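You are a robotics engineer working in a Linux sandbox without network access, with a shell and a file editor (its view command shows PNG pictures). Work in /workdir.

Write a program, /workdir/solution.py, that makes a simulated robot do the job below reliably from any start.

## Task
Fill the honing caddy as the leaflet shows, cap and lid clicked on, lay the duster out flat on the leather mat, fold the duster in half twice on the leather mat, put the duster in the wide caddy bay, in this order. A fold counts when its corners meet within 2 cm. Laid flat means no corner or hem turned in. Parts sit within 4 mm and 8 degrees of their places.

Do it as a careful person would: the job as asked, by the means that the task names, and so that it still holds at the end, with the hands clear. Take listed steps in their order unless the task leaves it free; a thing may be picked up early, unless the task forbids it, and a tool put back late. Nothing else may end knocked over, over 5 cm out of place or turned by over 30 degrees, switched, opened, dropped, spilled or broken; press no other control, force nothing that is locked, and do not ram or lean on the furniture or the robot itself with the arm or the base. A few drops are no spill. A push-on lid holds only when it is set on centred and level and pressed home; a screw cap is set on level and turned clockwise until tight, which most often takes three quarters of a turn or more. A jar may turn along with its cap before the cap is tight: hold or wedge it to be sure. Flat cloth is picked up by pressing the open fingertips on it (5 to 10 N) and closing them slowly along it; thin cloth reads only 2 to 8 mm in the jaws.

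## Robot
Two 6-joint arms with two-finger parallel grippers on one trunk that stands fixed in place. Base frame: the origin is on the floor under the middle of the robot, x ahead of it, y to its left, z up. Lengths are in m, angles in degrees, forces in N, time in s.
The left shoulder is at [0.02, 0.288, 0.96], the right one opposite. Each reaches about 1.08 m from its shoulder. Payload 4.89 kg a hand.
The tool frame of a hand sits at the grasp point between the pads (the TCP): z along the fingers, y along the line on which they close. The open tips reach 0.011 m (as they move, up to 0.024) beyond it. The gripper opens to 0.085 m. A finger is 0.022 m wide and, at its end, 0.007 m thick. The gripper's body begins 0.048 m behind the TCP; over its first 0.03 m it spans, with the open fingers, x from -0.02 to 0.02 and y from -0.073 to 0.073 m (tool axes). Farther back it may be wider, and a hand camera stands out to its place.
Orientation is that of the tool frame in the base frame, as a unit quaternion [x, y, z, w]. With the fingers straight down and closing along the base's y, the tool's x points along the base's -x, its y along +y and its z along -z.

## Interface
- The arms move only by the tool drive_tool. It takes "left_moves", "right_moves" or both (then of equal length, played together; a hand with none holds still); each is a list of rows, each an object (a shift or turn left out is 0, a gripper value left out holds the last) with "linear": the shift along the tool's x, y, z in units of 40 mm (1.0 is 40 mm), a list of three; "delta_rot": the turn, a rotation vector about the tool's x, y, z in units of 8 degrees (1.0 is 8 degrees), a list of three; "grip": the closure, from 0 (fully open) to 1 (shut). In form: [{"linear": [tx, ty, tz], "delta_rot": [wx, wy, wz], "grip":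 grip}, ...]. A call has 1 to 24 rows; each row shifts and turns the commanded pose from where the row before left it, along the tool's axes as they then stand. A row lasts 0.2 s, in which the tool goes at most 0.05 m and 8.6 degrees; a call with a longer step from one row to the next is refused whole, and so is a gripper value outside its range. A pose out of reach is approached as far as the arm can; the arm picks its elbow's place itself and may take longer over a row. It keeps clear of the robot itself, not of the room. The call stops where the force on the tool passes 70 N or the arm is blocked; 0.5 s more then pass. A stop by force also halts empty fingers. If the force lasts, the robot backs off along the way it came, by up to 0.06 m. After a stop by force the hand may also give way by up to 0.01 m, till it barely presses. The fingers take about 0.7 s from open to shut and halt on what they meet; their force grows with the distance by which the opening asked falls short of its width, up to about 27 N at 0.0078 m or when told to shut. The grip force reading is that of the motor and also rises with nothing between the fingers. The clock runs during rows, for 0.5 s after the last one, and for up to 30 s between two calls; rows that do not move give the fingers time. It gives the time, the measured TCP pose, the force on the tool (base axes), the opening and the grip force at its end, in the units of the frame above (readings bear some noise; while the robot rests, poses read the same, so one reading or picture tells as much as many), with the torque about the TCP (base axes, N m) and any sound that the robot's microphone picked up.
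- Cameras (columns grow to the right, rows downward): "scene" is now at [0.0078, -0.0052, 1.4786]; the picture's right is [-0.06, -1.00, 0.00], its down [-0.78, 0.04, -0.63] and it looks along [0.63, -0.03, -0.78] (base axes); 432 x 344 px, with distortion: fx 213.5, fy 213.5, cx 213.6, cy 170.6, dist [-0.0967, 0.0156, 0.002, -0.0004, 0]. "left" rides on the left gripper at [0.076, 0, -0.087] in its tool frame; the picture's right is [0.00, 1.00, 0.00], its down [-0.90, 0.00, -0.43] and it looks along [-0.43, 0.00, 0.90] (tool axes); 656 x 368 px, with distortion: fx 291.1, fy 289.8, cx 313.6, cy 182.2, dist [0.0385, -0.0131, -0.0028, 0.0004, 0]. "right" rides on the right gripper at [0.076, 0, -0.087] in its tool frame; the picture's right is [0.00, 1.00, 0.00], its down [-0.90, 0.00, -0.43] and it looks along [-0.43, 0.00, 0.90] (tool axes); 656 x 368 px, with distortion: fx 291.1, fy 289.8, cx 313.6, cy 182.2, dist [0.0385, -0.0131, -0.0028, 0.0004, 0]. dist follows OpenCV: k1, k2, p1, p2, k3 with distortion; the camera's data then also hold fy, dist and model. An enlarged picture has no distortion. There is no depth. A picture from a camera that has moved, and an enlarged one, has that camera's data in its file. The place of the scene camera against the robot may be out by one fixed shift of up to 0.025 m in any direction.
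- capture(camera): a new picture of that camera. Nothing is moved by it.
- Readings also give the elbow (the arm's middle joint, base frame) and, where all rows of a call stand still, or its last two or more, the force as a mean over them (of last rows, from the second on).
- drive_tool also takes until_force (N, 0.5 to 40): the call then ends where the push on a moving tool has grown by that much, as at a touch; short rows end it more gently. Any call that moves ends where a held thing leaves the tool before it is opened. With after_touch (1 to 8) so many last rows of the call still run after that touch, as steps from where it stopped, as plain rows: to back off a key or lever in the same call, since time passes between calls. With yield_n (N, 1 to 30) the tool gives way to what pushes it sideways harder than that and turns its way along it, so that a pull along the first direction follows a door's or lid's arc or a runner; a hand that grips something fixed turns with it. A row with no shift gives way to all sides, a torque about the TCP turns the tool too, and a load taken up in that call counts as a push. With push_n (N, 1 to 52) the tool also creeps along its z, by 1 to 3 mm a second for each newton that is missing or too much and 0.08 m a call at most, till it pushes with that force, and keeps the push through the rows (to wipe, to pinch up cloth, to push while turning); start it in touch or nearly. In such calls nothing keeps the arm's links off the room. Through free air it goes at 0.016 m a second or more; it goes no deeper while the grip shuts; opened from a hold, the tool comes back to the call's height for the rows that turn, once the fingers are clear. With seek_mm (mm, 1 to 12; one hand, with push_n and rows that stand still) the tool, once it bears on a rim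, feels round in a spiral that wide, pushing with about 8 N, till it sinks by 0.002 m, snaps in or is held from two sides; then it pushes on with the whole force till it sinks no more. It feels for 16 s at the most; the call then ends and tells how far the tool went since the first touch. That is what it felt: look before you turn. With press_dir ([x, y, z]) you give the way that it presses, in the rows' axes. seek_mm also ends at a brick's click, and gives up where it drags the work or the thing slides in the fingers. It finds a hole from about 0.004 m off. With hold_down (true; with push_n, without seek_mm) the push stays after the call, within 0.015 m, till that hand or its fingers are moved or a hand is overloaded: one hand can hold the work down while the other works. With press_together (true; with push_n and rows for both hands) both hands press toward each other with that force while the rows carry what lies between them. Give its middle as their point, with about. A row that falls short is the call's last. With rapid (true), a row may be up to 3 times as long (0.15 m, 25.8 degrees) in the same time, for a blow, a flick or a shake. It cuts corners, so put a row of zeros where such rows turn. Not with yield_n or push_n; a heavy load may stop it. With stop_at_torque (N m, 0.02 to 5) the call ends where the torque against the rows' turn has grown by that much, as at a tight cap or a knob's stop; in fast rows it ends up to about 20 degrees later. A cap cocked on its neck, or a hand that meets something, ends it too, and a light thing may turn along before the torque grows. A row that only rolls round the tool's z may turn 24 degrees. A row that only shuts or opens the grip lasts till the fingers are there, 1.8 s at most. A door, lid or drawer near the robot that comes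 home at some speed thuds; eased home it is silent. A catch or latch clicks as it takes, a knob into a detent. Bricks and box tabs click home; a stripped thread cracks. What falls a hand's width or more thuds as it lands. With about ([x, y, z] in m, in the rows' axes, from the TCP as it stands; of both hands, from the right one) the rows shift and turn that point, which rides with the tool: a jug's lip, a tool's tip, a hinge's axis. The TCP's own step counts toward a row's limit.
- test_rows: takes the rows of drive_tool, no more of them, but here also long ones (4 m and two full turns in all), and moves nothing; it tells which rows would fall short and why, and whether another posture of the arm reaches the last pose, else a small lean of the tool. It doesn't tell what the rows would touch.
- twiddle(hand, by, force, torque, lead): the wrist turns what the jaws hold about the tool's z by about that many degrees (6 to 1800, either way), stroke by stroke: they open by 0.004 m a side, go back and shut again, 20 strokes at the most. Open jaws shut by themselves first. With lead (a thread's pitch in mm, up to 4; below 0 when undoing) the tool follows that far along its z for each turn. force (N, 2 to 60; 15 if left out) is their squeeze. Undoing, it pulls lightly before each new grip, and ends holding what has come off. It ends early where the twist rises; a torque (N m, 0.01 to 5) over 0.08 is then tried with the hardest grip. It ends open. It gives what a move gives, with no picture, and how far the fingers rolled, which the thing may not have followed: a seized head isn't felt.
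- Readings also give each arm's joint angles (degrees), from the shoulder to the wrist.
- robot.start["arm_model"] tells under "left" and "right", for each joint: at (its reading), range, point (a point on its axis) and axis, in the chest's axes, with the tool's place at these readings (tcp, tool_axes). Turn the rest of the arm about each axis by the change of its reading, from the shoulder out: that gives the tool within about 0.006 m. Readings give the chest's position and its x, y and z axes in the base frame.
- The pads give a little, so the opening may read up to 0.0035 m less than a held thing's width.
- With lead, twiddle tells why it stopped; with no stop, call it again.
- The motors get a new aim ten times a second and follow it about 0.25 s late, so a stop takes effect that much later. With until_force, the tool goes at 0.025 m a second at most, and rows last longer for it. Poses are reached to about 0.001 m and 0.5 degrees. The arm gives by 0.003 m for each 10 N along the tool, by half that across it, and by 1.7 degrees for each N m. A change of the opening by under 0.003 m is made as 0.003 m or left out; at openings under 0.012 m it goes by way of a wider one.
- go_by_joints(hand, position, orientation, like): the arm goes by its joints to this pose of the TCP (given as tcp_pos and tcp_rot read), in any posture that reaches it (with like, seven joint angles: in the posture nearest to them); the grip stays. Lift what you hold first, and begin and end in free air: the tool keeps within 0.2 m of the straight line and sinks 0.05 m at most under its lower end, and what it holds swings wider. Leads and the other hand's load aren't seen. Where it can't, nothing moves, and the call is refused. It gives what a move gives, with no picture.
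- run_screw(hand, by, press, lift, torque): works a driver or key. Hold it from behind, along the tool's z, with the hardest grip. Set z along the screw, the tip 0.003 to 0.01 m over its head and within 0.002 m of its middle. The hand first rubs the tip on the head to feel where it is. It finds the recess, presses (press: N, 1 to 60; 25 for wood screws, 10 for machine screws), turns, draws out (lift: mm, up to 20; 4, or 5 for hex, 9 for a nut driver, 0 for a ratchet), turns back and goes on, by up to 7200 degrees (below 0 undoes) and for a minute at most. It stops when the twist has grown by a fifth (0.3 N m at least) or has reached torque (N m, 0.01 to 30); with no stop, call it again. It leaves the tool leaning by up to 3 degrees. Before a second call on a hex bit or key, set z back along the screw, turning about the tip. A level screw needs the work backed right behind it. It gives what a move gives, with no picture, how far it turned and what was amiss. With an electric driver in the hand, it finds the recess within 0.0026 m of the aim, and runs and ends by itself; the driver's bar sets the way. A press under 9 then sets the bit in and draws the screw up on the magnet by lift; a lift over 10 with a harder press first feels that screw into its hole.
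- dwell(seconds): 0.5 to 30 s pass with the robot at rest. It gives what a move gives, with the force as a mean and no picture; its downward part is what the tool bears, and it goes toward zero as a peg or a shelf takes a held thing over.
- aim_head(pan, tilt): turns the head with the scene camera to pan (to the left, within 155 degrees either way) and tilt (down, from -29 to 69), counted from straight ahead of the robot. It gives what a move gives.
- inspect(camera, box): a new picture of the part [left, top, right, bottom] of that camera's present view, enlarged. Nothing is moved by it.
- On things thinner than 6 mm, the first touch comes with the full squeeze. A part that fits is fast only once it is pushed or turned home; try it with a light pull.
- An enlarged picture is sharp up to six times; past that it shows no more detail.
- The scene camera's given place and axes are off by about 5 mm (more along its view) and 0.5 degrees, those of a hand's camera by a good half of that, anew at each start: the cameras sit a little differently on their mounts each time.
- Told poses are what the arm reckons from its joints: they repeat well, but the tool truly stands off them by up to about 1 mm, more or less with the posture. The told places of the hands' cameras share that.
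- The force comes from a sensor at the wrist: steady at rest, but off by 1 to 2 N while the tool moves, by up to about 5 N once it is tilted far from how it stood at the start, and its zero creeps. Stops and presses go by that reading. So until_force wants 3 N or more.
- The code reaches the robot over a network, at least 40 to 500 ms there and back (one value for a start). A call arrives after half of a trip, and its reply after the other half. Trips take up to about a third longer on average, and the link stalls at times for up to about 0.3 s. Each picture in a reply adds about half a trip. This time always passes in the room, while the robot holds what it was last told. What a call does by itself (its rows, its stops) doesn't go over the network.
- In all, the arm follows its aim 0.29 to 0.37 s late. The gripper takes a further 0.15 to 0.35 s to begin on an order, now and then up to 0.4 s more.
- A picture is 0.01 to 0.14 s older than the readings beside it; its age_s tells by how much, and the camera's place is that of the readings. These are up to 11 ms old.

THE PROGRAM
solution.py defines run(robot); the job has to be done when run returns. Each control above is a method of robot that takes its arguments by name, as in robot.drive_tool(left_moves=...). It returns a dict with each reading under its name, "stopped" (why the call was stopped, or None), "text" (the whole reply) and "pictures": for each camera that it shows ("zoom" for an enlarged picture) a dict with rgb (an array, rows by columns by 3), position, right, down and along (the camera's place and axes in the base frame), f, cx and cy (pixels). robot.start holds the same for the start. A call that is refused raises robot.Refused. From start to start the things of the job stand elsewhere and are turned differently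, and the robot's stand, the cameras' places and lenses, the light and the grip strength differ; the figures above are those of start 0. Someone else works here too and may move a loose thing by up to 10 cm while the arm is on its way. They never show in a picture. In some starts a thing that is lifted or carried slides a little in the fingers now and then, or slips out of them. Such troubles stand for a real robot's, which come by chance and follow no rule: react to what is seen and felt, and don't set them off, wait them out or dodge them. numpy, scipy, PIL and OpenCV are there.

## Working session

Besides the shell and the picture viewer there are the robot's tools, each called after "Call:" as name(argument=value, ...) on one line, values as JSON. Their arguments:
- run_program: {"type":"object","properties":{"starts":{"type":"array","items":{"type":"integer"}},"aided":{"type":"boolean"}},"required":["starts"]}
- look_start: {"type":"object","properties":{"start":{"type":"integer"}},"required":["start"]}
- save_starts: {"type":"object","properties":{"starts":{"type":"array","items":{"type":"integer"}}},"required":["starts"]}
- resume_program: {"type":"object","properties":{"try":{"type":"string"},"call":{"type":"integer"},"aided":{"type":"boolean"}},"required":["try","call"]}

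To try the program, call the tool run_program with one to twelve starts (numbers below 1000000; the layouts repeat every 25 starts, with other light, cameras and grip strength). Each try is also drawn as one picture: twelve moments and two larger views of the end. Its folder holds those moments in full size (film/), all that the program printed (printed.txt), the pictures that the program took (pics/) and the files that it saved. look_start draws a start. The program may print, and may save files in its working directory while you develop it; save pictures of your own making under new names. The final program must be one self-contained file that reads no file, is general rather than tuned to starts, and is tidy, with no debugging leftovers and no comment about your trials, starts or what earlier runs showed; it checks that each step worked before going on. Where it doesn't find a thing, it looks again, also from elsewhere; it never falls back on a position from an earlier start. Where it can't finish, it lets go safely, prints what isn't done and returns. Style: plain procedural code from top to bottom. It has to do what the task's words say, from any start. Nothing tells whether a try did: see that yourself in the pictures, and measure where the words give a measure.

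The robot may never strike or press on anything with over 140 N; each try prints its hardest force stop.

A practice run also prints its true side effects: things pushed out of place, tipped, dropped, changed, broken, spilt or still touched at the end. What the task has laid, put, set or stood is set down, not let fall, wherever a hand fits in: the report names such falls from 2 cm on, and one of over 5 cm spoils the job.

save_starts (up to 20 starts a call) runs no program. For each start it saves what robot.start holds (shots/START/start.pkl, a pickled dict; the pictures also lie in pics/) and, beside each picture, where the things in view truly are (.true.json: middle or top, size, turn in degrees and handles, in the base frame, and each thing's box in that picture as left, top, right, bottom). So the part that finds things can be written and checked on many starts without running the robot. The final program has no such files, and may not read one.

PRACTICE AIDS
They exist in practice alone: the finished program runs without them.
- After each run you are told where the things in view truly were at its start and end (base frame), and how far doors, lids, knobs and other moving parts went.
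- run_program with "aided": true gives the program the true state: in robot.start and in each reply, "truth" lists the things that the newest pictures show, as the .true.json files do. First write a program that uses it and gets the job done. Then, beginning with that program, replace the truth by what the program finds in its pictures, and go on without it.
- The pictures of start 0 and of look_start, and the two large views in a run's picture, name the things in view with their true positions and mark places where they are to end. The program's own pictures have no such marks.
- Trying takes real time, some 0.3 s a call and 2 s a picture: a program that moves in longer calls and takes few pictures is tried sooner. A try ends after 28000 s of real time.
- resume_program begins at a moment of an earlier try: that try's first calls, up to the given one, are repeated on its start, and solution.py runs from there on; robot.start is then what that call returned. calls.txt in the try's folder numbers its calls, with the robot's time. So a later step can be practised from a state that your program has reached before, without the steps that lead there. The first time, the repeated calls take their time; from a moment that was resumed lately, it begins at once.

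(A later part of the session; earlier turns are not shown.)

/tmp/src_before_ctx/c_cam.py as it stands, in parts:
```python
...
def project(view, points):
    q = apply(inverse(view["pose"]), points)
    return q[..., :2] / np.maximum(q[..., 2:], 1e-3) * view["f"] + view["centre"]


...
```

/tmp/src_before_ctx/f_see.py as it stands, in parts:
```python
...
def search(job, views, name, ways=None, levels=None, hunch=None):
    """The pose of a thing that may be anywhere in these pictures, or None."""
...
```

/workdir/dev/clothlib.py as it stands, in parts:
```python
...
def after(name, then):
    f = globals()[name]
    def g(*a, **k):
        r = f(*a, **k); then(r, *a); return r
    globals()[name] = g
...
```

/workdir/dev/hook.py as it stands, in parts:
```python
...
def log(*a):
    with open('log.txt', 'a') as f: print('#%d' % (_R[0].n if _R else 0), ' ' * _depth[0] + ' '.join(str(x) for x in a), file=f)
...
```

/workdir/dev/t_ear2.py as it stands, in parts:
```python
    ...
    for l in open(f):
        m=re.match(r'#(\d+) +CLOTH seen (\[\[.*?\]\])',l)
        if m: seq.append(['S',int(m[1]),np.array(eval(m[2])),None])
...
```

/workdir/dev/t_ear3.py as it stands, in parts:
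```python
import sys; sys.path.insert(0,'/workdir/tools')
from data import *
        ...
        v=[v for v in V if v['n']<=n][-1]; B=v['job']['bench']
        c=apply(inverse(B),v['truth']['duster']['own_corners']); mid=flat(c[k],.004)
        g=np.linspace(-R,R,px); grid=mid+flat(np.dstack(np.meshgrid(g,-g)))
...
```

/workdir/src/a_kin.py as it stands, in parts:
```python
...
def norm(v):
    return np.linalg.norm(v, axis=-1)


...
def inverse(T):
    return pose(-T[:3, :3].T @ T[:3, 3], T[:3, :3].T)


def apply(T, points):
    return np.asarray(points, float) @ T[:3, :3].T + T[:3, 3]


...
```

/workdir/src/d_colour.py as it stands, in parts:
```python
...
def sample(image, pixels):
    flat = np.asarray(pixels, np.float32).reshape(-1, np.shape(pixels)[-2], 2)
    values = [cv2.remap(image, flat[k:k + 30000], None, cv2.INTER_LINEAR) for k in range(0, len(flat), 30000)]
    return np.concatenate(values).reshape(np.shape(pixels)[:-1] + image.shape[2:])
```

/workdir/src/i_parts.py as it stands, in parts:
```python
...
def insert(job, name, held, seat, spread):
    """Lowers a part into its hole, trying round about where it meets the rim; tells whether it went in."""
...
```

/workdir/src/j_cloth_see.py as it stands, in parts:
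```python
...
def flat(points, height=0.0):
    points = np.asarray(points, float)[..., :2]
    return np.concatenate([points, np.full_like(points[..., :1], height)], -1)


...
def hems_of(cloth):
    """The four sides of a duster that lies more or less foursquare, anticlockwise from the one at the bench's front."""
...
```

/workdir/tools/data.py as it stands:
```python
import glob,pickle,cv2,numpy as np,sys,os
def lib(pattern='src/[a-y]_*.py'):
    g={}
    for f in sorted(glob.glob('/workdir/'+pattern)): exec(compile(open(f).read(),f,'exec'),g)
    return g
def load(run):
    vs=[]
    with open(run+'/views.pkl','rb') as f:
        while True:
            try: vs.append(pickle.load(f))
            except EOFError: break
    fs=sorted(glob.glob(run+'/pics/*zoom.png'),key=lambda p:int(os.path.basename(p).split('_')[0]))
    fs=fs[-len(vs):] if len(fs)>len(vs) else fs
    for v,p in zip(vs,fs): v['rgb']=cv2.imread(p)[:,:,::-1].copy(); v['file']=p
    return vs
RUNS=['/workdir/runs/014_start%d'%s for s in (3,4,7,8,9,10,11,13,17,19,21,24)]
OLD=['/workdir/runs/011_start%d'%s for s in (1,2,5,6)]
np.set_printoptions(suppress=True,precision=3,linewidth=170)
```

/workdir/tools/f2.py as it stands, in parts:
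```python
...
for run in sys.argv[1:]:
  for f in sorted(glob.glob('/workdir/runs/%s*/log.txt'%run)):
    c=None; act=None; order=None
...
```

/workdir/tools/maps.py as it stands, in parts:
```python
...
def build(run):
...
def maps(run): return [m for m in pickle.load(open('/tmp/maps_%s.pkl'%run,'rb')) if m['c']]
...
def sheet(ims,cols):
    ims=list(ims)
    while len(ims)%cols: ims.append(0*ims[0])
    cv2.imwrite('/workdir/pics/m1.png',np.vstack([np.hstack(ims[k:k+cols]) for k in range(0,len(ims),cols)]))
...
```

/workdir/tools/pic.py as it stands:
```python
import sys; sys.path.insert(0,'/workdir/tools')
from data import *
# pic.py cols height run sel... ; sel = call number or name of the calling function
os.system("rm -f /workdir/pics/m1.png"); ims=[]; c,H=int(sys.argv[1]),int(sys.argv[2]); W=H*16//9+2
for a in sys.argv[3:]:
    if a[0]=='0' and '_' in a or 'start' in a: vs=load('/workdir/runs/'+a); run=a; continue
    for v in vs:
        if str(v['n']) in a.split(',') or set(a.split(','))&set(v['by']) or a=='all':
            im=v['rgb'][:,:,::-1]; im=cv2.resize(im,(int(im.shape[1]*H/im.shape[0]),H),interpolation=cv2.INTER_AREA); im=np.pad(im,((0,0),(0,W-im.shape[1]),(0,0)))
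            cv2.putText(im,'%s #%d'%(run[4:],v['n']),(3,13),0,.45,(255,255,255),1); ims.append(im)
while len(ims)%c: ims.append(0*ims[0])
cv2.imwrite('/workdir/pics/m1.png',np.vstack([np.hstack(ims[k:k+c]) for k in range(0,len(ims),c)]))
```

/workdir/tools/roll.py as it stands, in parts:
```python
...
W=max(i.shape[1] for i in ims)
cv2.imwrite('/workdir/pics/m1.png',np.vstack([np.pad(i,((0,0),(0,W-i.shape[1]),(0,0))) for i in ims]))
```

```bash
cd /workdir; cat tools/f2.py; cat > tools/corner.py <<'EOF'
import sys,re; sys.path.insert(0,'/workdir/tools')
from data import *
globals().update(lib())
# corner.py RUN after(fold_again|stow) R px cols [starts]: top views round the packet with true corners
run,act,R,px,cols=sys.argv[1],sys.argv[2],float(sys.argv[3]),int(sys.argv[4]),int(sys.argv[5]); ims=[]
for d in sorted(glob.glob('/workdir/runs/%s_start*'%run)):
    if sys.argv[6:] and d.split('start')[1] not in sys.argv[6:]: continue
    L=open(d+'/log.txt').read().split('\n'); V=None
    for i,l in enumerate(L):
        if '< '+act in l:
            n=next((int(x.split()[0][1:]) for x in L[i:] if 'CLOTH seen' in x),None)
            if n is None: continue
            V=V or load(d); v=[v for v in V if v['n']<=n][-2]; B=v['job']['bench']
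            c=apply(inverse(B),v['truth']['duster']['own_corners']); m=apply(inverse(B),v['truth']['duster']['centre']); mid=flat(m+(c.mean(0)-m)*np.clip((.085-R)/.06,0,1),c[:,2].mean())
            g=np.linspace(-R,R,px); grid=mid+flat(np.dstack(np.meshgrid(g,-g)))
            im=sample(v['rgb'].astype(np.float32),project(v,apply(B,grid))); im=np.ascontiguousarray(np.clip((im/np.percentile(im[...,0],92))**1.6*225,0,255).astype(np.uint8)[:,:,::-1])
            P=lambda p:tuple((((p-mid)[:2]*[1,-1]/R/2+.5)*px).astype(int))
            for j,p in enumerate(c): cv2.circle(im,P(p),2,[(0,0,255),(255,0,0),(0,160,0),(0,0,0)][j],-1)
            cv2.putText(im,'%s #%d %d'%(d.split('start')[1],n,1000*spatial.distance.pdist(c).max()),(2,12),0,.45,(255,255,255),1); ims.append(im)
while len(ims)%cols: ims.append(0*ims[0])
cv2.imwrite('/workdir/pics/m1.png',np.vstack([np.hstack(ims[k:k+cols]) for k in range(0,len(ims),cols)]))
EOF
python3 tools/corner.py 063 fold_again .085 310 5
```

```text
import sys,re,glob,numpy as np
# corners (bottom .. top ply) after each fold/stow, relative to the bottom one
for run in sys.argv[1:]:
  for f in sorted(glob.glob('/workdir/runs/%s*/log.txt'%run)):
    c=None; act=None; order=None
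    for l in open(f):
        m=re.search(r'> (fold_once|fold_again|stow|lay|shake_out)',l)
        if m or 'DRAW' in l:
            act=m and m.group(1)
            if act=='fold_once':
                order=[np.argmax(c[:,:2]@w) for w in ((1,1),(-1,1),(-1,-1),(1,-1))]; print(f.split('/')[-2],l.split()[0])
        m=re.search(r'CLOTH (\w+) (\[\[\S+\]\])',l)
        if m:
            c=np.array(eval(m.group(2)))
            if order is not None and act in('fold_once','fold_again','stow'):
                d=c[order]
                if act=='fold_once':
                    if m.group(1)=='seen': print('   F1',*[str(x).replace(' ','').ljust(14) for x in ((d[1]-d[0]).tolist(),(d[2]-d[3]).tolist())])
                elif m.group(1)!='down' or act=='stow': print('   '+act[:6].ljust(6),m.group(1).ljust(6),str(d[0].tolist()).replace(' ','').ljust(16),*[str(x).replace(' ','').ljust(14) for x in (d[1:]-d[0]).tolist()],'max',int(max(np.linalg.norm(a-b) for a in d for b in d)))
```

View /workdir/pics/m1.png

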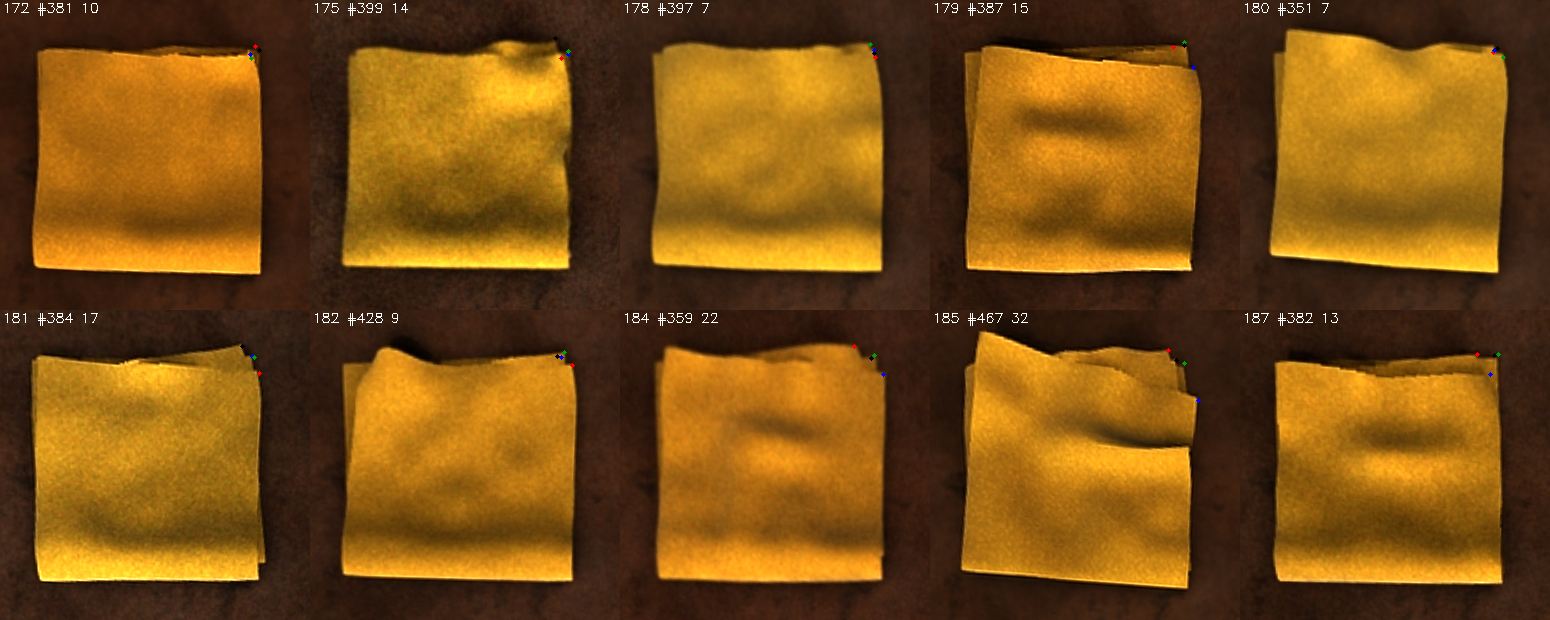

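```bash
cd /workdir && python3 tools/f2.py 056 057 058 059 | grep -E 'start|fold_a seen|stow   seen' | awk '/start/{printf "\n%s ",$1} /fold_a/{printf "F2 %s %s %s =%s  ",$4,$5,$6,$8} /stow/{printf "| ST %s %s %s =%s",$4,$5,$6,$8}' | column -t | cut -c1-150; python3 tools/corner.py 063 stow .085 310 5
```

```text
bash: column: command not found
```

View /workdir/pics/m1.png

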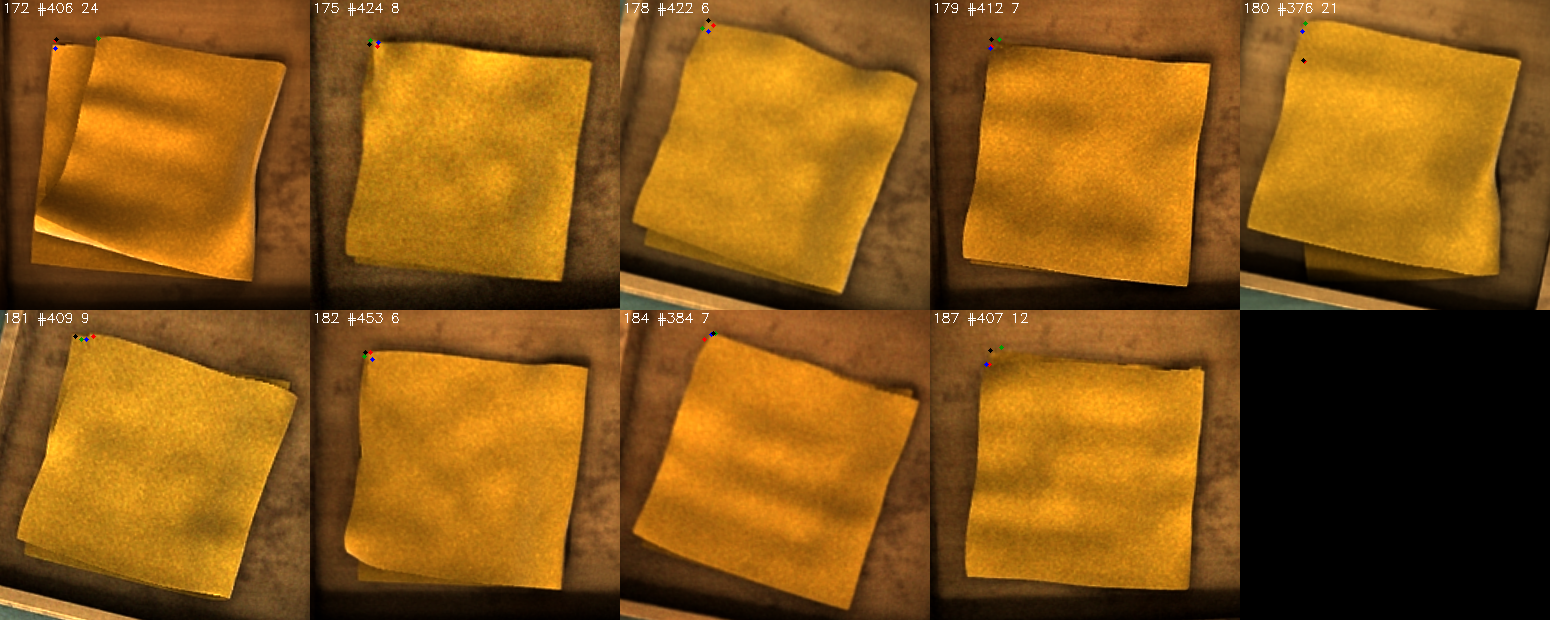

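```bash
cd /workdir && python3 tools/f2.py 056 057 058 059 | grep -E 'start|fold_a seen|stow   seen' | awk '/start/{printf "\n%s ",$1} /fold_a/{printf "F2 %-11s %-12s %-12s =%-3s ",$4,$5,$6,$8} /stow/{printf "| ST %-11s %-12s %-12s =%s",$4,$5,$6,$8}' | cut -c1-150; python3 tools/pic.py 5 175 063_start172 roll_up,trail,unpinch 2>&1 | tail -2; grep -n -A32 '> stow' runs/063_start172/log.txt | cut -c1-170 | tail -24;  grep -n -A32 '> stow' runs/063_start180/log.txt | cut -c1-170 | tail -24
```

```text
056_start110 
056_start110 
056_start110 
056_start110 F2 [2,1,-4]    [-2,-10,-2]  [-7,-2,0]    =11  | ST [10,-10,-1] [5,-17,0]    [-2,0,4]     =18| ST [10,-10,-1] [5,-17,0]    [-2,0,4]     =1
056_start111 
056_start111 F2 [0,-1,-1]   [0,-9,3]     [0,-6,3]     =9   | ST [1,-13,0]   [12,-30,0]   [-6,2,3]     =36
056_start114 
056_start114 F2 [-2,-1,0]   [3,-8,2]     [4,-5,0]     =8   | ST [-10,-12,0] [6,17,0]     [5,6,0]      =33
056_start116 F2 [4,-5,0]    [5,-7,9]     [0,-6,5]     =12  
056_start117 
056_start117 F2 [0,-3,0]    [-1,-9,2]    [-3,-5,2]    =9   | ST [-14,-26,-1] [-4,-4,4]    [-3,2,0]     =30| ST [-14,-26,-1] [-4,-4,4]    [-3,2,0]     
056_start119 F2 [-2,-1,-2]  [-4,-13,0]   [-6,-3,0]    =13  | ST [2,-9,0]    [-5,0,2]     [0,0,2]      =11| ST [2,-9,0]    [-5,0,2]     [0,0,2]      =1
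056_start120 
056_start120 F2 [2,-1,-2]   [0,-7,4]     [-1,-6,2]    =8   | ST [5,-13,0]   [7,-20,4]    [-5,3,2]     =26
057_start122 F2 [1,-1,0]    [6,-5,7]     [0,0,9]      =10  | ST [-3,-3,-1]  [0,3,9]      [2,0,8]      =12| ST [-3,-3,-1]  [0,3,9]      [2,0,8]      =1
057_start123 F2 [0,2,-6]    [2,-8,-4]    [-5,2,-1]    =12  | ST [108,-166,12] [107,-120,17] [90,52,17]   =218
057_start125 F2 [7,-4,0]    [11,4,7]     [8,14,0]     =18  | ST [-2,9,0]    [-10,-24,3]  [-2,-19,0]   =34| ST [-2,9,0]    [-10,-24,3]  [-2,-19,0]   =3
057_start126 F2 [-1,-1,-2]  [-31,16,0]   [-30,22,-6]  =37  
057_start127 F2 [3,0,-3]    [-3,-8,13]   [-3,-7,10]   =18  | ST [7,-43,-2]  [13,-4,9]    [13,-1,9]    =43
057_start128 F2 [0,-4,0]    [8,-13,4]    [7,-7,1]     =15  | ST [-2,-6,-1]  [24,-26,-1]  [10,-2,-1]   =35
057_start129 F2 [-1,-1,-1]  [4,-13,0]    [1,-1,1]     =13  | ST [-9,-2,0]   [-19,-12,0]  [-4,-11,0]   =22| ST [-9,-2,0]   [-19,-12,0]  [-4,-11,0]   =2
057_start130 F2 [2,-3,0]    [-8,-5,3]    [-11,5,4]    =15  | ST [-12,-7,0]  [-6,0,4]     [-4,3,5]     =13| ST [-12,-7,0]  [-6,0,4]     [-4,3,5]     =1
057_start131 F2 [2,1,-1]    [11,-11,-2]  [-3,3,1]     =20  
057_start132 F2 [-9,-8,-6]  [1,-6,2]     [-6,3,4]     =15  | ST [-36,-3,4]  [3,-11,2]    [1,-1,4]     =39| ST [-36,-3,4]  [3,-11,2]    [1,-1,4]     =3
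057_start133 F2 [0,-1,-1]   [3,-3,9]     [3,2,0]      =10  | ST [16,-14,-13] [28,5,-1]    [25,11,-5]   =28| ST [16,-14,-13] [28,5,-1]    [25,11,-5]   
058_start122 F2 [-2,1,0]    [1,-2,6]     [-8,9,7]     =14  | ST [2,-1,0]    [17,9,4]     [3,1,8]      =19
058_start125 F2 [0,-4,-1]   [-4,-4,2]    [-6,11,-1]   =16  | ST [5,-2,-1]   [32,15,0]    [-3,1,1]     =37
058_start128 F2 [-2,0,-1]   [-6,4,4]     [-11,9,-1]   =14  | ST [2,-1,-1]   [-9,-13,6]   [-11,-17,0]  =20
058_start129 F2 [-2,-1,-1]  [5,-4,10]    [-4,10,-1]   =19  | ST [4,-2,-1]   [9,-6,9]     [-4,-7,0]    =15
058_start130 F2 [-1,0,-1]   [-1,-11,-1]  [-8,2,0]     =14  | ST [3,-3,-1]   [26,-4,0]    [-2,-6,1]    =28
058_start133 F2 [0,1,-4]    [0,-3,2]     [-2,3,2]     =7   | ST [2,-1,-4]   [6,0,4]      [0,1,2]      =9
058_start134 F2 [5,-3,-1]   [9,-8,0]     [-8,7,0]     =22  | ST [2,2,-1]    [4,3,-1]     [-2,-3,1]    =8
058_start136 F2 [5,-9,0]    [-2,-8,5]    [-2,-4,5]    =10  | ST [5,-1,0]    [7,-2,4]     [0,-1,4]     =8
058_start137 F2 [1,-5,-2]   [4,-9,-2]    [-11,6,0]    =21  | ST [6,-2,0]    [6,0,1]      [-1,-4,2]    =8
059_start151 F2 [0,0,-1]    [5,-8,8]     [-6,6,11]    =18  | ST [1,0,-1]    [24,12,4]    [0,0,9]      =27
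059_start164 F2 [2,2,-1]    [3,-5,0]     [-5,1,1]     =10  | ST [2,1,0]     [0,1,1]      [-2,-2,1]    =5
059_start166 F2 [2,-2,0]    [-15,-36,16] [-15,30,0]   =67  
059_start167 F2 [-3,1,-1]   [-2,-8,2]    [-3,0,1]     =9   | ST [2,-2,-1]   [7,-3,1]     [2,0,0]      =7
059_start168 F2 [2,-1,-4]   [2,-5,4]     [1,0,2]      =8   | ST [2,1,-1]    [1,0,4]      [-2,1,2]     =5
059_start169 F2 [1,1,-1]    [8,-7,1]     [-4,6,1]     =17  | ST [1,1,-2]    [16,8,0]     [2,4,0]      =17
059_start170 F2 [0,-3,-1]   [0,-7,4]     [-1,-5,1]    =8   | ST [1,-3,-1]   [3,-2,5]     [2,0,1]      =6
059_start174 F2 [0,0,-1]    [6,-11,2]    [-2,-5,1]    =12  | ST [1,-3,-1]   [10,2,2]     [3,1,0]      =10
624-#384  VAR lean (13, 0.6)
625-#384  > roll_up right
626-#385   . 847.4 {'rapid': True} r8 [681.2 118.1 833.8] F[-0.1  0.   1.2] g46.0/0.1 
627-#386   . 849.4 {} r5 [681.9 119.4 779.9] F[0.4 0.3 0.8] g46.0/0.1 
628-#387   . 851.6 {'until_force': 5} r5 [682.4 119.8 769.1] F[-0.5  0.2  2.8] g46.0/0.1 !! stopped in row 5 (right hand): touch
629-#388   . 853.9 {} r6 [699.4 136.5 768.3] F[-0.5  0.2  1. ] g46.0/0.0 
630-#389   CLOTH roll [[55,123,4],[54,124,11],[54,123,11],[57,120,4]] sides [7 1 8 3] 0.26 top 15.0 real 1913
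631-#390   . 856.9 {'push_n': 6} r6 [710.6 146.9 769.7] F[-3.  -3.1  7.6] g14.4/1.4 
632-#391   CLOTH roll [[55,123,4],[54,124,11],[52,122,10],[57,120,4]] sides [7 3 8 3] 0.23 top 26.0 real 1931
633-#392   . 858.8 {} r1 [710.5 146.9 771.6] F[-0.2  0.6  0.8] g13.7/0.2 
634-#393   . 865.1 {} r2 [710.5 146.9 772.8] F[-1.3 -0.9  3.4] g4.7/4.8 
635-#393   PINCH ok r4.7/5N
636-#393  < roll_up True 
637-#395  CLOTH held [[55,126,4],[53,128,11],[52,125,10],[57,120,4]] sides [8 3 9 6] 0.23 top 24.0 real 1977
638-#396  . 870.9 {} r17 [668.6 -22.  811.6] F[ 1.2  1.6 -0.1] g2.3/30.3 
639-#398  CLOTH near [[72,4,5],[69,2,12],[86,-15,8],[73,4,4]] sides [ 8 23 23  2] 0.24 top 61.0 real 2017
640-#399  . 877.5 {} r21 [ 819.9 -207.9  782.9] F[0.3 0.8 1.3] g2.3/30.1 
641-#400  CLOTH down [[217,-71,10],[217,-76,18],[241,-72,15],[217,-71,9]] sides [ 9 24 24  1] 0.26 top 33.0 real 2053
642-#401  . 879.9 {} r4 [ 812.6 -197.3  790.9] F[ 0.5 -0.2  1.1] g30.4/0.0 
643-#402  . 882.5 {} r7 [ 835.9 -229.3  850.7] F[-0.1  0.8  1.1] g30.4/0.0 
644-#402 < stow None 
645-#403 . 884.7 {'rapid': True} r5 [ 805.  -209.5 1042.2] F[-0.4  0.3  0.6] g85.0/0.1 
646-#405 . 887.3 {'rapid': True} r4 [ 756.  -115.1 1040.8] F[-0.3  0.   1.1] g85.0/0.0 
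647-#406 CLOTH seen [[216,-71,11],[216,-76,18],[239,-70,15],[216,-70,9]] sides [ 8 24 23  2] 0.27 top 28.0 real 2080
624-#354  VAR lean (13, 0.6)
625-#354  > roll_up right
626-#355   . 786.4 {'rapid': True} r8 [715.8 159.  834.4] F[ 0.2 -0.4  0.6] g46.0/0.1 
627-#356   . 788.5 {} r5 [717.7 159.  779.9] F[ 0.3 -0.1  0. ] g46.0/0.0 
628-#357   . 790.8 {'until_force': 5} r5 [717.9 159.4 767.8] F[0.7 0.4 2. ] g46.0/0.2 !! stopped in row 5 (right hand): touch
629-#358   . 793.0 {} r6 [735.  174.1 767.4] F[ 0.  -0.6  1. ] g46.0/0.0 
630-#359   CLOTH roll [[53,120,5],[56,127,7],[53,136,7],[56,122,4]] sides [ 8  9 15  3] 0.25 top 29.0 real 1866
631-#360   . 796.0 {'push_n': 6} r6 [748.1 183.3 769.8] F[-2.  -2.8  7.7] g14.1/1.6 
632-#361   CLOTH roll [[53,120,5],[56,126,6],[52,138,5],[56,122,4]] sides [ 7 13 17  3] 0.24 top 30.0 real 1882
633-#362   . 797.9 {} r1 [748.  184.4 770.6] F[-0.4 -0.9  0.8] g14.1/1.4 
634-#363   . 800.1 {} r2 [748.4 184.  774.6] F[-0.7 -1.9  7.3] g6.8/29.4 
635-#363   PINCH ok r6.8/29N
636-#363  < roll_up True 
637-#365  CLOTH held [[53,120,5],[56,127,6],[53,140,5],[56,122,4]] sides [ 8 14 19  3] 0.24 top 30.0 real 1909
638-#366  . 805.8 {} r17 [720.2  34.9 803.4] F[-1.3  1.6 -1.5] g2.9/35.6 
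639-#368  CLOTH near [[54,6,5],[55,16,6],[57,21,7],[54,9,4]] sides [ 9  6 13  3] 0.23 top 62.0 real 1961
640-#369  . 812.4 {} r21 [ 846.8 -183.1  782.5] F[-0.5  0.3 -1.9] g2.9/35.4 
641-#370  CLOTH down [[235,-99,10],[233,-82,9],[235,-78,9],[234,-98,9]] sides [17  4 20  1] 0.26 top 42.0 real 2014
642-#371  . 815.0 {} r4 [ 840.3 -171.3  790. ] F[ 0.  -0.6 -3. ] g30.0/0.2 
643-#372  . 817.4 {} r6 [ 859.3 -207.5  850.4] F[-0.8 -0.6 -3.3] g30.0/0.1 
644-#372 < stow None 
645-#373 . 819.5 {'rapid': True} r5 [ 839.8 -185.4 1056.6] F[ 0.3 -0.6 -0.4] g85.1/0.1 
646-#375 . 822.1 {'rapid': True} r4 [ 787.4  -87.4 1054.1] F[ 0.9 -0.1  1.4] g85.1/0.0 
647-#376 CLOTH seen [[233,-99,10],[232,-82,9],[233,-78,9],[232,-98,9]] sides [17  4 20  1] 0.28 top 21.0 real 2044
```

```bash
cd /workdir && cat > dev/t_roll2.py <<'EOF'
import sys,re,glob,numpy as np
for who in ('stow','fold_again'):
 for f in sorted(glob.glob('runs/058*/log.txt')+glob.glob('runs/059*/log.txt')+glob.glob('runs/06[3-9]*/log.txt')):
    L=open(f).read().split('\n')
    i0=[i for i,l in enumerate(L) if '> fold_once' in l]; i1=[i for i,l in enumerate(L) if '> '+who in l]
    if not i1: continue
    C=lambda l:np.array(eval(re.search(r'(\[\[\S+\]\])',l)[1]))
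    i0=max(i for i in i0 if i<i1[0])
    c=C([l for l in L[:i0] if 'CLOTH seen' in l][-1]); o=[np.argmax(c[:,:2]@w) for w in ((1,1),(-1,1),(-1,-1),(1,-1))]
    l0=[l for l in L[:i1[0]] if 'CLOTH seen' in l][-1]; c0=C(l0)[o]; R=L[i1[0]:]; e=next(i for i,l in enumerate(R) if 'CLOTH seen' in l); c9=C(R[e])[o]; R=R[:e]
    k=next(i for i,l in enumerate(R) if "'until_force': 5" in l)
    calls=[l for l in R[k:] if ' . ' in l][:5]
    def z(l): m=re.search(r'[rl]\d+ \[ *\S+ +\S+ +(\S+?) *\] F\[ *\S+ +\S+ +(\S+?) *\] g(\S+)',l); return '%.1f/%s'%(float(m[1])-760,m[2]) if m else ''
    rolls=[l for l in R if 'CLOTH roll' in l]
    s=lambda a:str(a.tolist()).replace(' ','')
    print(f[5:8],f[14:17],'top',re.search(r'top (\S+)',l0)[1],'z',*[z(l).ljust(8) for l in calls[:3]],*[('%s %s t%s'%(s((C(l)[o]-c0)[2,:2]),s((C(l)[o]-c0)[3,:2]),re.search(r'top (\d+)',l)[1])).ljust(20) for l in rolls[:1]],[re.search(r'PINCH \S+ (\S+)',l)[1] for l in R if 'PINCH' in l][0],'->',s((c9-c9[0])[1:,:2]))
EOF
python3 dev/t_roll2.py
```

```text
058 122 top 19.0 z 6.5/2.   8.9/10.2 9.9/1.2  r4.0/7N -> [[2,-1],[17,9],[3,1]]
058 125 top 19.0 z 5.7/1.8  8.2/6.9  10.1/0.5 r2.8/40N -> [[5,-2],[32,15],[-3,1]]
058 128 top 17.0 z 7.6/1.6  9.8/8.   10.4/1.3 r4.0/3N -> [[2,-1],[-9,-13],[-11,-17]]
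058 129 top 20.0 z 7.3/2.6  9.7/8.   11.2/0.2 r3.3/11N -> [[4,-2],[9,-6],[-4,-7]]
058 130 top 15.0 z 6.6/1.8  8.9/4.7  10.7/0.  r2.9/22N -> [[3,-3],[26,-4],[-2,-6]]
058 133 top 15.0 z 7.1/1.7  9.6/10.3 10.3/1.1 r5.2/8N -> [[2,-1],[6,0],[0,1]]
058 134 top 21.0 z 6.6/1.6  9.0/10.  9.7/1.7  r2.9/42N -> [[2,2],[4,3],[-2,-3]]
058 136 top 20.0 z 7.4/1.8  8.9/8.9  10.3/0.8 r4.5/9N -> [[5,-1],[7,-2],[0,-1]]
058 137 top 19.0 z 7.1/1.2  9.4/6.8  10.7/0.1 r4.4/3N -> [[6,-2],[6,0],[-1,-4]]
059 151 top 18.0 z 7.3/2.1  7.1/2.4  9.9/7.3  [-6,13] [3,3] t24    r4.9/3N -> [[1,0],[24,12],[0,0]]
059 164 top 16.0 z 6.8/1.5  7.2/0.7  9.1/7.3  [0,9] [3,6] t18      r4.9/9N -> [[2,1],[0,1],[-2,-2]]
059 167 top 13.0 z 7.3/1.7  6.8/1.1  8.9/7.6  [-4,11] [0,4] t17    r5.3/4N -> [[2,-2],[7,-3],[2,0]]
059 168 top 24.0 z 7.0/1.3  7.0/2.2  9.4/7.3  [-3,15] [-3,13] t18  r5.2/5N -> [[2,1],[1,0],[-2,1]]
059 169 top 18.0 z 6.6/1.6  6.6/2.5  9.0/6.7  [0,8] [2,6] t18      r4.8/2N -> [[1,1],[16,8],[2,4]]
059 170 top 13.0 z 6.1/2.2  5.9/1.5  8.2/7.3  [-3,10] [0,3] t21    r2.7/35N -> [[1,-3],[3,-2],[2,0]]
059 174 top 14.0 z 6.6/2.   6.5/0.8  8.8/6.5  [-3,13] [1,4] t20    r6.5/4N -> [[1,-3],[10,2],[3,1]]
063 172 top 13.0 z 9.1/2.8  8.3/1.   9.7/7.6  [2,7] [2,6] t15      r4.7/5N -> [[0,1],[23,1],[0,-5]]
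063 175 top 17.0 z 6.8/4.3  6.9/3.1  9.5/6.7  [-1,19] [2,13] t19   r3.2/45N -> [[5,-1],[4,-3],[0,-2]]
063 178 top 14.0 z 8.3/2.8  8.1/0.6  9.6/6.1  [-5,17] [0,10] t30   r6.0/6N -> [[3,-1],[6,2],[3,4]]
063 179 top 15.0 z 7.0/2.8  6.9/1.1  8.7/6.6  [-4,11] [0,3] t23    r5.3/6N -> [[4,0],[-1,-5],[0,-4]]
063 180 top 14.0 z 7.8/2.   7.4/1.   9.8/7.7  [-6,19] [2,7] t29    r6.8/29N -> [[-1,1],[0,21],[-1,17]]
063 181 top 13.0 z 7.6/1.7  7.2/0.4  9.3/1.7  [-4,14] [3,5] t21    r3.2/25N -> [[3,0],[7,2],[-3,2]]
063 182 top 22.0 z 8.6/2.4  8.3/0.3  10.0/5.6 [-8,21] [0,9] t28    r5.7/6N -> [[5,-2],[4,2],[1,2]]
063 184 top 17.0 z 7.1/1.2  6.6/2.7  9.5/7.9  [-6,19] [1,6] t24    r4.8/7N -> [[2,0],[0,-1],[-5,-4]]
063 187 top 16.0 z 8.0/1.2  7.6/0.1  9.7/5.8  [-4,12] [1,2] t24    r4.3/14N -> [[6,1],[-2,-8],[-1,-8]]
058 122 top 10.0 z 6.7/0.8  8.4/7.8  10.3/-0.7 l2.0/31N -> [[-2,1],[1,-2],[-8,9]]
058 125 top 8.0 z 6.4/2.   8.1/9.1  10.6/-0.2 l2.0/40N -> [[0,-4],[-4,-4],[-6,11]]
058 128 top 7.0 z 6.2/2.1  8.7/8.6  11.0/0.3 l2.1/31N -> [[-2,0],[-6,4],[-11,9]]
058 129 top 8.0 z 6.6/1.   8.8/9.8  10.6/-0.6 l2.1/6N -> [[-2,-1],[5,-4],[-4,10]]
058 130 top 12.0 z 6.4/1.2  8.5/7.4  10.7/0.1 l1.9/22N -> [[-1,0],[-1,-11],[-8,2]]
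058 133 top 8.0 z 6.1/1.2  8.8/8.8  10.5/-0.3 l2.0/42N -> [[0,1],[0,-3],[-2,3]]
058 134 top 9.0 z 6.2/1.4  8.1/8.7  10.5/-0.7 l1.9/42N -> [[5,-3],[9,-8],[-8,7]]
058 136 top 21.0 z 6.2/1.4  8.5/7.7  10.8/-0.2 l2.1/32N -> [[5,-9],[-2,-8],[-2,-4]]
058 137 top 10.0 z 6.5/1.5  8.4/9.6  10.7/-0.1 l2.0/29N -> [[1,-5],[4,-9],[-11,6]]
059 151 top 9.0 z 6.7/1.6  4.5/6.   8.6/7.8  [0,0] [1,3] t15      l2.1/21N -> [[0,0],[5,-8],[-6,6]]
059 164 top 10.0 z 6.4/2.8  4.7/6.3  8.8/7.4  [1,0] [0,0] t23      l2.0/31N -> [[2,2],[3,-5],[-5,1]]
059 166 top 18.0 z 6.4/1.6  5.1/5.4  8.9/8.6  [0,0] [6,1] t18      l2.4/17N -> [[2,-2],[-15,-36],[-15,30]]
059 167 top 8.0 z 6.4/1.8  4.3/6.3  8.5/9.1  [0,0] [9,5] t15      l1.9/28N -> [[-3,1],[-2,-8],[-3,0]]
059 168 top 12.0 z 5.6/2.4  4.2/4.   8.4/6.4  [0,0] [0,1] t15      l2.0/9N -> [[2,-1],[2,-5],[1,0]]
059 169 top 8.0 z 6.7/1.4  5.0/5.4  8.6/6.1  [0,0] [8,4] t15      l2.0/24N -> [[1,1],[8,-7],[-4,6]]
059 170 top 5.0 z 6.5/0.1  4.5/4.9  8.3/7.9  [0,0] [3,2] t15      l1.9/35N -> [[0,-3],[0,-7],[-1,-5]]
059 174 top 9.0 z 5.8/2.4  4.0/5.7  7.9/8.7  [0,0] [-1,0] t18     l2.2/29N -> [[0,0],[6,-11],[-2,-5]]
063 172 top 6.0 z 6.3/1.7  6.4/2.   8.6/9.   [0,0] [0,2] t17      l2.0/30N -> [[3,-2],[-2,-6],[-2,-4]]
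063 175 top 8.0 z 6.6/1.6  6.9/0.9  8.9/9.2  [0,0] [-1,2] t17     l1.9/45N -> [[0,-1],[-4,-4],[-7,7]]
063 178 top 7.0 z 6.7/-0.2 6.7/-0.5 9.0/7.4  [0,0] [1,5] t21      l2.0/33N -> [[2,-4],[3,-7],[2,-5]]
063 179 top 8.0 z 6.4/2.3  6.5/2.3  8.9/6.1  [0,0] [0,1] t17      l2.1/37N -> [[0,1],[5,-12],[-6,-2]]
063 180 top 9.0 z 5.9/1.1  6.5/-0.2 8.5/7.7  [-1,-1] [9,8] t15    l2.1/35N -> [[3,2],[6,-3],[1,0]]
063 181 top 7.0 z 6.3/1.   6.3/1.5  8.7/7.3  [0,0] [0,2] t17      l1.9/25N -> [[-1,1],[3,-8],[-6,6]]
063 182 top 16.0 z 6.8/1.8  6.7/2.4  9.4/8.6  [0,0] [-1,4] t20     l2.1/42N -> [[-1,-2],[5,-7],[-3,-2]]
063 184 top 10.0 z 6.5/1.7  6.7/3.   9.3/8.3  [0,0] [14,9] t15     l2.1/34N -> [[1,2],[6,-9],[-10,7]]
063 185 top 19.0 z 5.7/1.9  5.7/2.   8.4/9.6  [1,1] [1,2] t18      l2.1/25N -> [[4,-2],[12,-22],[-4,5]]
063 187 top 21.0 z 6.7/2.8  6.7/2.   9.3/10.5 [0,0] [1,1] t22      l2.0/39N -> [[2,1],[-2,-11],[-9,1]]
```

```bash
cd /workdir && cat tools/maps.py; cat src/c_cam.py; grep -n "def go_and_look" -A32 src/g_survey.py; grep -n "def clear_area" -A14 src/*.py | cut -d: -f3- | cut -d- -f3-
```

```text
import sys; sys.path.insert(0,'/workdir/tools')
from data import *
import re,glob
globals().update(lib())
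# maps.py RUN : caches the cloth maps of a run in /tmp/maps_RUN.pkl ; import for show()
def build(run):
    out=[]
    for d in sorted(glob.glob('/workdir/runs/%s_*'%run)):
        vs=[v for v in load(d) if 'see_cloth' in v['by']]; L=[l for l in open(d+'/log.txt') if l[0]=='#']; act=''
        for l in L:
            n=int(l.split()[0][1:])
            if 'PLAN' in l: act='L'+(l.split("'")[1] if "'" in l else 'N')
            elif 'DRAW' in l and 'None' not in l: act='D'+l.split()[-1]
            elif re.search('> (fold|stow|shake_out)',l): act=l.split()[-1]
            elif 'left the tool' in l: act+='!'
            elif 'STAGE' in l: out[-1]['ok']=True
            elif 'SEEN area' in l:
                pair=[v for v in vs if v['n']<=n][-2:]; v=pair[-1]; job=v['job']; t=v['truth'].get('duster'); own=apply(inverse(job['bench']),t['own_corners']) if t else np.zeros((4,3))
                mid=(job['cloth near'].min(0)+job['cloth near'].max(0))/2
                c=cloth_map(job,pair,mid,{'fold_o':.005,'fold_a':.008}.get(act[:6],.013 if act[:4]=='stow' else .003))
                if c: c['shade']=c['shade'].astype(np.float32)
                out.append(dict(start=int(d.split('start')[1]),n=n,act=act,own=own,t=t,c=c,ok=False,job=job))
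    pickle.dump(out,open('/tmp/maps_%s.pkl'%run,'wb'))
def maps(run): return [m for m in pickle.load(open('/tmp/maps_%s.pkl'%run,'rb')) if m['c']]
def tile(m,k=.62,R=150,hems=True):
    c=m['c']; mid=(c['rim'].min(0)+c['rim'].max(0))/2; x,y=((mid-c['origin'])[:2]*1000).astype(int)+200
    sh=c['shade'].mean(0); sh=sh-np.median(sh[c['area']]); im=np.pad(np.clip(140+250*sh,20,255)*c['area'],200)[y-R:y+R,x-R:x+R][::-1]
    im=cv2.cvtColor(cv2.resize(im.astype(np.uint8),None,fx=k,fy=k,interpolation=cv2.INTER_AREA),cv2.COLOR_GRAY2BGR)
    P=lambda p:(int(((p[0]-mid[0])*1000+R)*k),int((R-(p[1]-mid[1])*1000)*k))
    cv2.rectangle(im,P((-.153,-.153)),P((.153,.153)),(0,90,160),1)
    for h in hems_of(c) if hems else ():
        x,y=P(h['ends'].mean(0)-h['outward']*.03); cv2.putText(im,'%d/%d'%(1000*h['length'],1000*h['fault']),(x-20,y+4),0,.34,(0,255,255),1)
    for j,p in enumerate(m['own']): cv2.circle(im,P(p),3,[(0,0,255),(255,0,0),(0,255,0),(255,255,255)][j],1)
    cv2.putText(im,'%d #%d %s %.2f%s'%(m['start'],m['n'],m['act'],share_shown(c),' OK'*m['ok']),(2,9),0,.34,(255,255,255),1); m['P']=P
    return im
def sheet(ims,cols):
    ims=list(ims)
    while len(ims)%cols: ims.append(0*ims[0])
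    cv2.imwrite('/workdir/pics/m1.png',np.vstack([np.hstack(ims[k:k+cols]) for k in range(0,len(ims),cols)]))
if __name__=='__main__': build(sys.argv[1])


# ---------------------------------------------------------------- cameras

CAMERA_MOUNT = pose([0.0762, 0, -0.0866], np.array([[0, 1, 0], [-0.9028, 0, -0.43], [-0.43, 0, 0.9028]]).T)
FINGER_MARK = np.array([0.011, 0.0468, 0.008])


def told_camera_pose(picture):
    axes = np.column_stack([picture["right"], picture["down"], picture["along"]])
    return pose(picture["position"], Rotation.from_matrix(axes).as_matrix())


def project(view, points):
    q = apply(inverse(view["pose"]), points)
    return q[..., :2] / np.maximum(q[..., 2:], 1e-3) * view["f"] + view["centre"]


def rays(view, pixels):
    flat = (np.asarray(pixels, float) - view["centre"]) / view["f"]
    return unit(np.concatenate([flat, np.ones_like(flat[..., :1])], -1)) @ view["pose"][:3, :3].T


def on_level(view, pixels, height):
    eye, way = view["pose"][:3, 3], rays(view, pixels)
    return eye + way * (height - eye[2]) / np.minimum(way[..., 2:], -1e-3)


def look(job, camera, points=None, margin=1.1):
    """An undistorted picture, enlarged to just hold the given points."""
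    lens = job["robot"].start["pictures"][camera]
    size = np.array(lens["rgb"].shape[1::-1])
    middle, half = size / 2, size / 2
    if points is not None:
        told = job["head"] if camera == "scene" else tcp(job, camera) @ CAMERA_MOUNT
        whole = {"pose": told @ job["mount error"][camera], "f": lens["f"], "centre": (lens["cx"], lens["cy"])}
        pixels = np.clip(project(whole, points), 0, size)
        half = half * np.clip(margin * np.max(np.ptp(pixels, axis=0) / size), 1 / 6, 1)
        middle = np.clip((pixels.min(0) + pixels.max(0)) / 2, half, size - half)
    box = np.round([*(middle - half), *(middle + half)]).astype(int).tolist()
    picture = job["robot"].inspect(camera=camera, box=box)["pictures"]["zoom"]
    told = told_camera_pose(picture)
    if camera not in job["paint"]:
        job["paint"][camera] = bench_paint(picture["rgb"])
    return {"camera": camera, "rgb": picture["rgb"].astype(np.float32), "paint": job["paint"][camera],
            "f": picture["f"], "centre": np.array([picture["cx"], picture["cy"]]),
            "told": told, "pose": told @ job["mount error"][camera],
            "hands": {hand: (tcp(job, hand), gap(job, hand)) for hand in ("left", "right")}}


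def box_corners(middle, half):
    return np.array(middle) + np.array(half) * np.array(list(itertools.product((-1, 1), repeat=3)))


def viewing_pose(points, sight, distance, camera_side):
    """The tool pose whose camera sees the points along this line of sight, as clear of the fingers as may be."""
    eye, axes = np.mean(points, axis=0) - distance * unit(sight), tool_axes(sight, camera_side)
    seen = (points - eye) @ axes
    axes = axes @ turn([0, 1, 0], np.clip(np.degrees(np.arctan2(seen[:, 0], seen[:, 2])).max() - 4, 16, 30))
    return pose(eye - axes @ CAMERA_MOUNT[:3, 3], axes)


def go_and_look(job, hand, points, distance, sight=-UP, camera_side=None):
    """A picture of the points, taken from as near to the wished line of sight as the arm gets."""
    target, solids = np.mean(points, axis=0), obstacles(job)
    outward = unit((target - ARM_BASE * [1, 1 if hand == "right" else -1, 1]) * [1, 1, 0])
    camera_side = -job["bench"][:3, 1] if camera_side is None else camera_side
    for lean, swing in itertools.product((0, 0.12, 0.25, 0.4, 0.6, 0.8, 1.1, 1.5), (0, 30, -30, 60)):
        T = viewing_pose(points, unit(sight) + lean * turn(UP, swing) @ outward, distance, camera_side)
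        joints = solve_arm(hand, T, spare=10)
        if joints is not None and distance_to(solids, arm_balls(hand, joints, 0.085)) > 0.02:
            if travel(job, hand, T, opening=0.085, rest=2):
                return look(job, hand, points)
    return None
def clear_area(view):
    """1 where the hand's own fingers don't cover the picture."""



            T, opening = view["hands"][view["camera"]]
            half, tip = opening / 2, tip_reach(opening)
            finger = np.array([(x, half + y, tip - z) for z, wide, out in ((0, 0.011, 0.007), (0.012, 0.009, 0.013), (0.06, 0.012, 0.016))
                               for x in (-wide, wide) for y in (0, out)])

                ring = cv2.convexHull(project(view, apply(T, finger * [1, side, 1])).astype(np.int32))
                cv2.fillConvexPoly(view["clear"], ring, 0)
                cv2.polylines(view["clear"], [ring], True, 0, int(0.02 * view["f"]))
    return view["clear"]
```

```bash
cd /workdir && cat > dev/ply_data.py <<'EOF'
import sys; sys.path.insert(0,'/workdir/tools')
from maps import *
# ply_data.py RUNS -> /tmp/ply.pkl
out=[]
for run in sys.argv[1:]:
    if not os.path.exists('/tmp/maps_%s.pkl'%run): build(run)
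    M=maps(run); V={}
    for i,m in enumerate(M):
        if m['act'][:6]=='fold_o': o=[np.argmax(M[i-1]['own'][:,:2]@w) for w in ((1,1),(-1,1),(1,-1),(-1,-1))]
        if m['act'][:6]=='fold_a' or m['act'][:4]=='stow':
            if M[i-1]['act']==m['act'] or spatial.distance.pdist(m['own']).max()>.05: continue
            if m['start'] not in V: V={m['start']:load('/workdir/runs/%s_start%d'%(run,m['start']))}
            out.append(dict(m,run=run,own=m['own'][o],views=[v for v in V[m['start']] if v['n']<=m['n'] and 'see_cloth' in v['by']][-2:]))
pickle.dump(out,open('/tmp/ply.pkl','wb')); print(len(out))
EOF
python3 dev/ply_data.py 057 058 059 063; cat > dev/t_ply.py <<'EOF'
import sys; sys.path.insert(0,'/workdir/tools')
from maps import *
D=pickle.load(open('/tmp/ply.pkl','rb')); ims=[]
for m in D:
    if m['act'][:4]!=sys.argv[1] or m['run']=='057': continue
    H=hems_of(m['c']); k=np.argmin([norm(h['corners'][0]-m['own'].mean(0)) for h in H]); tip=H[k]['corners'][0]
    a,b=-H[k]['outward'],-H[k-1]['outward']; g=np.arange(-.008,.062,.0005)
    grid=tip+g[:,None,None]*a+g[None,:,None]*b
    for v in m['views'][:]:
        s=np.log(sample(v['rgb'].astype(np.float32),project(v,apply(m['job']['bench'],grid))).mean(2)+4)
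        s=ndimage.gaussian_filter(s,.8); s=s-np.median(s[40:,40:]); im=cv2.cvtColor(np.clip(150+350*s,0,255).astype(np.uint8),cv2.COLOR_GRAY2BGR)
        for j,p in enumerate(m['own']):
            q=np.linalg.solve(np.column_stack([b[:2],a[:2]]),(p-tip)[:2]); cv2.circle(im,tuple(((q+.008)*2000).astype(int)),2,[(255,0,0),(255,200,0),(0,200,0),(0,0,255)][j],-1)
        cv2.putText(im,'%d %d'%(m['start'],1000*spatial.distance.pdist(m['own']).max()),(70,135),0,.42,(0,255,255),1); ims.append(im)
sheet(ims,12)
EOF
python3 dev/t_ply.py stow
```

```text
70
```

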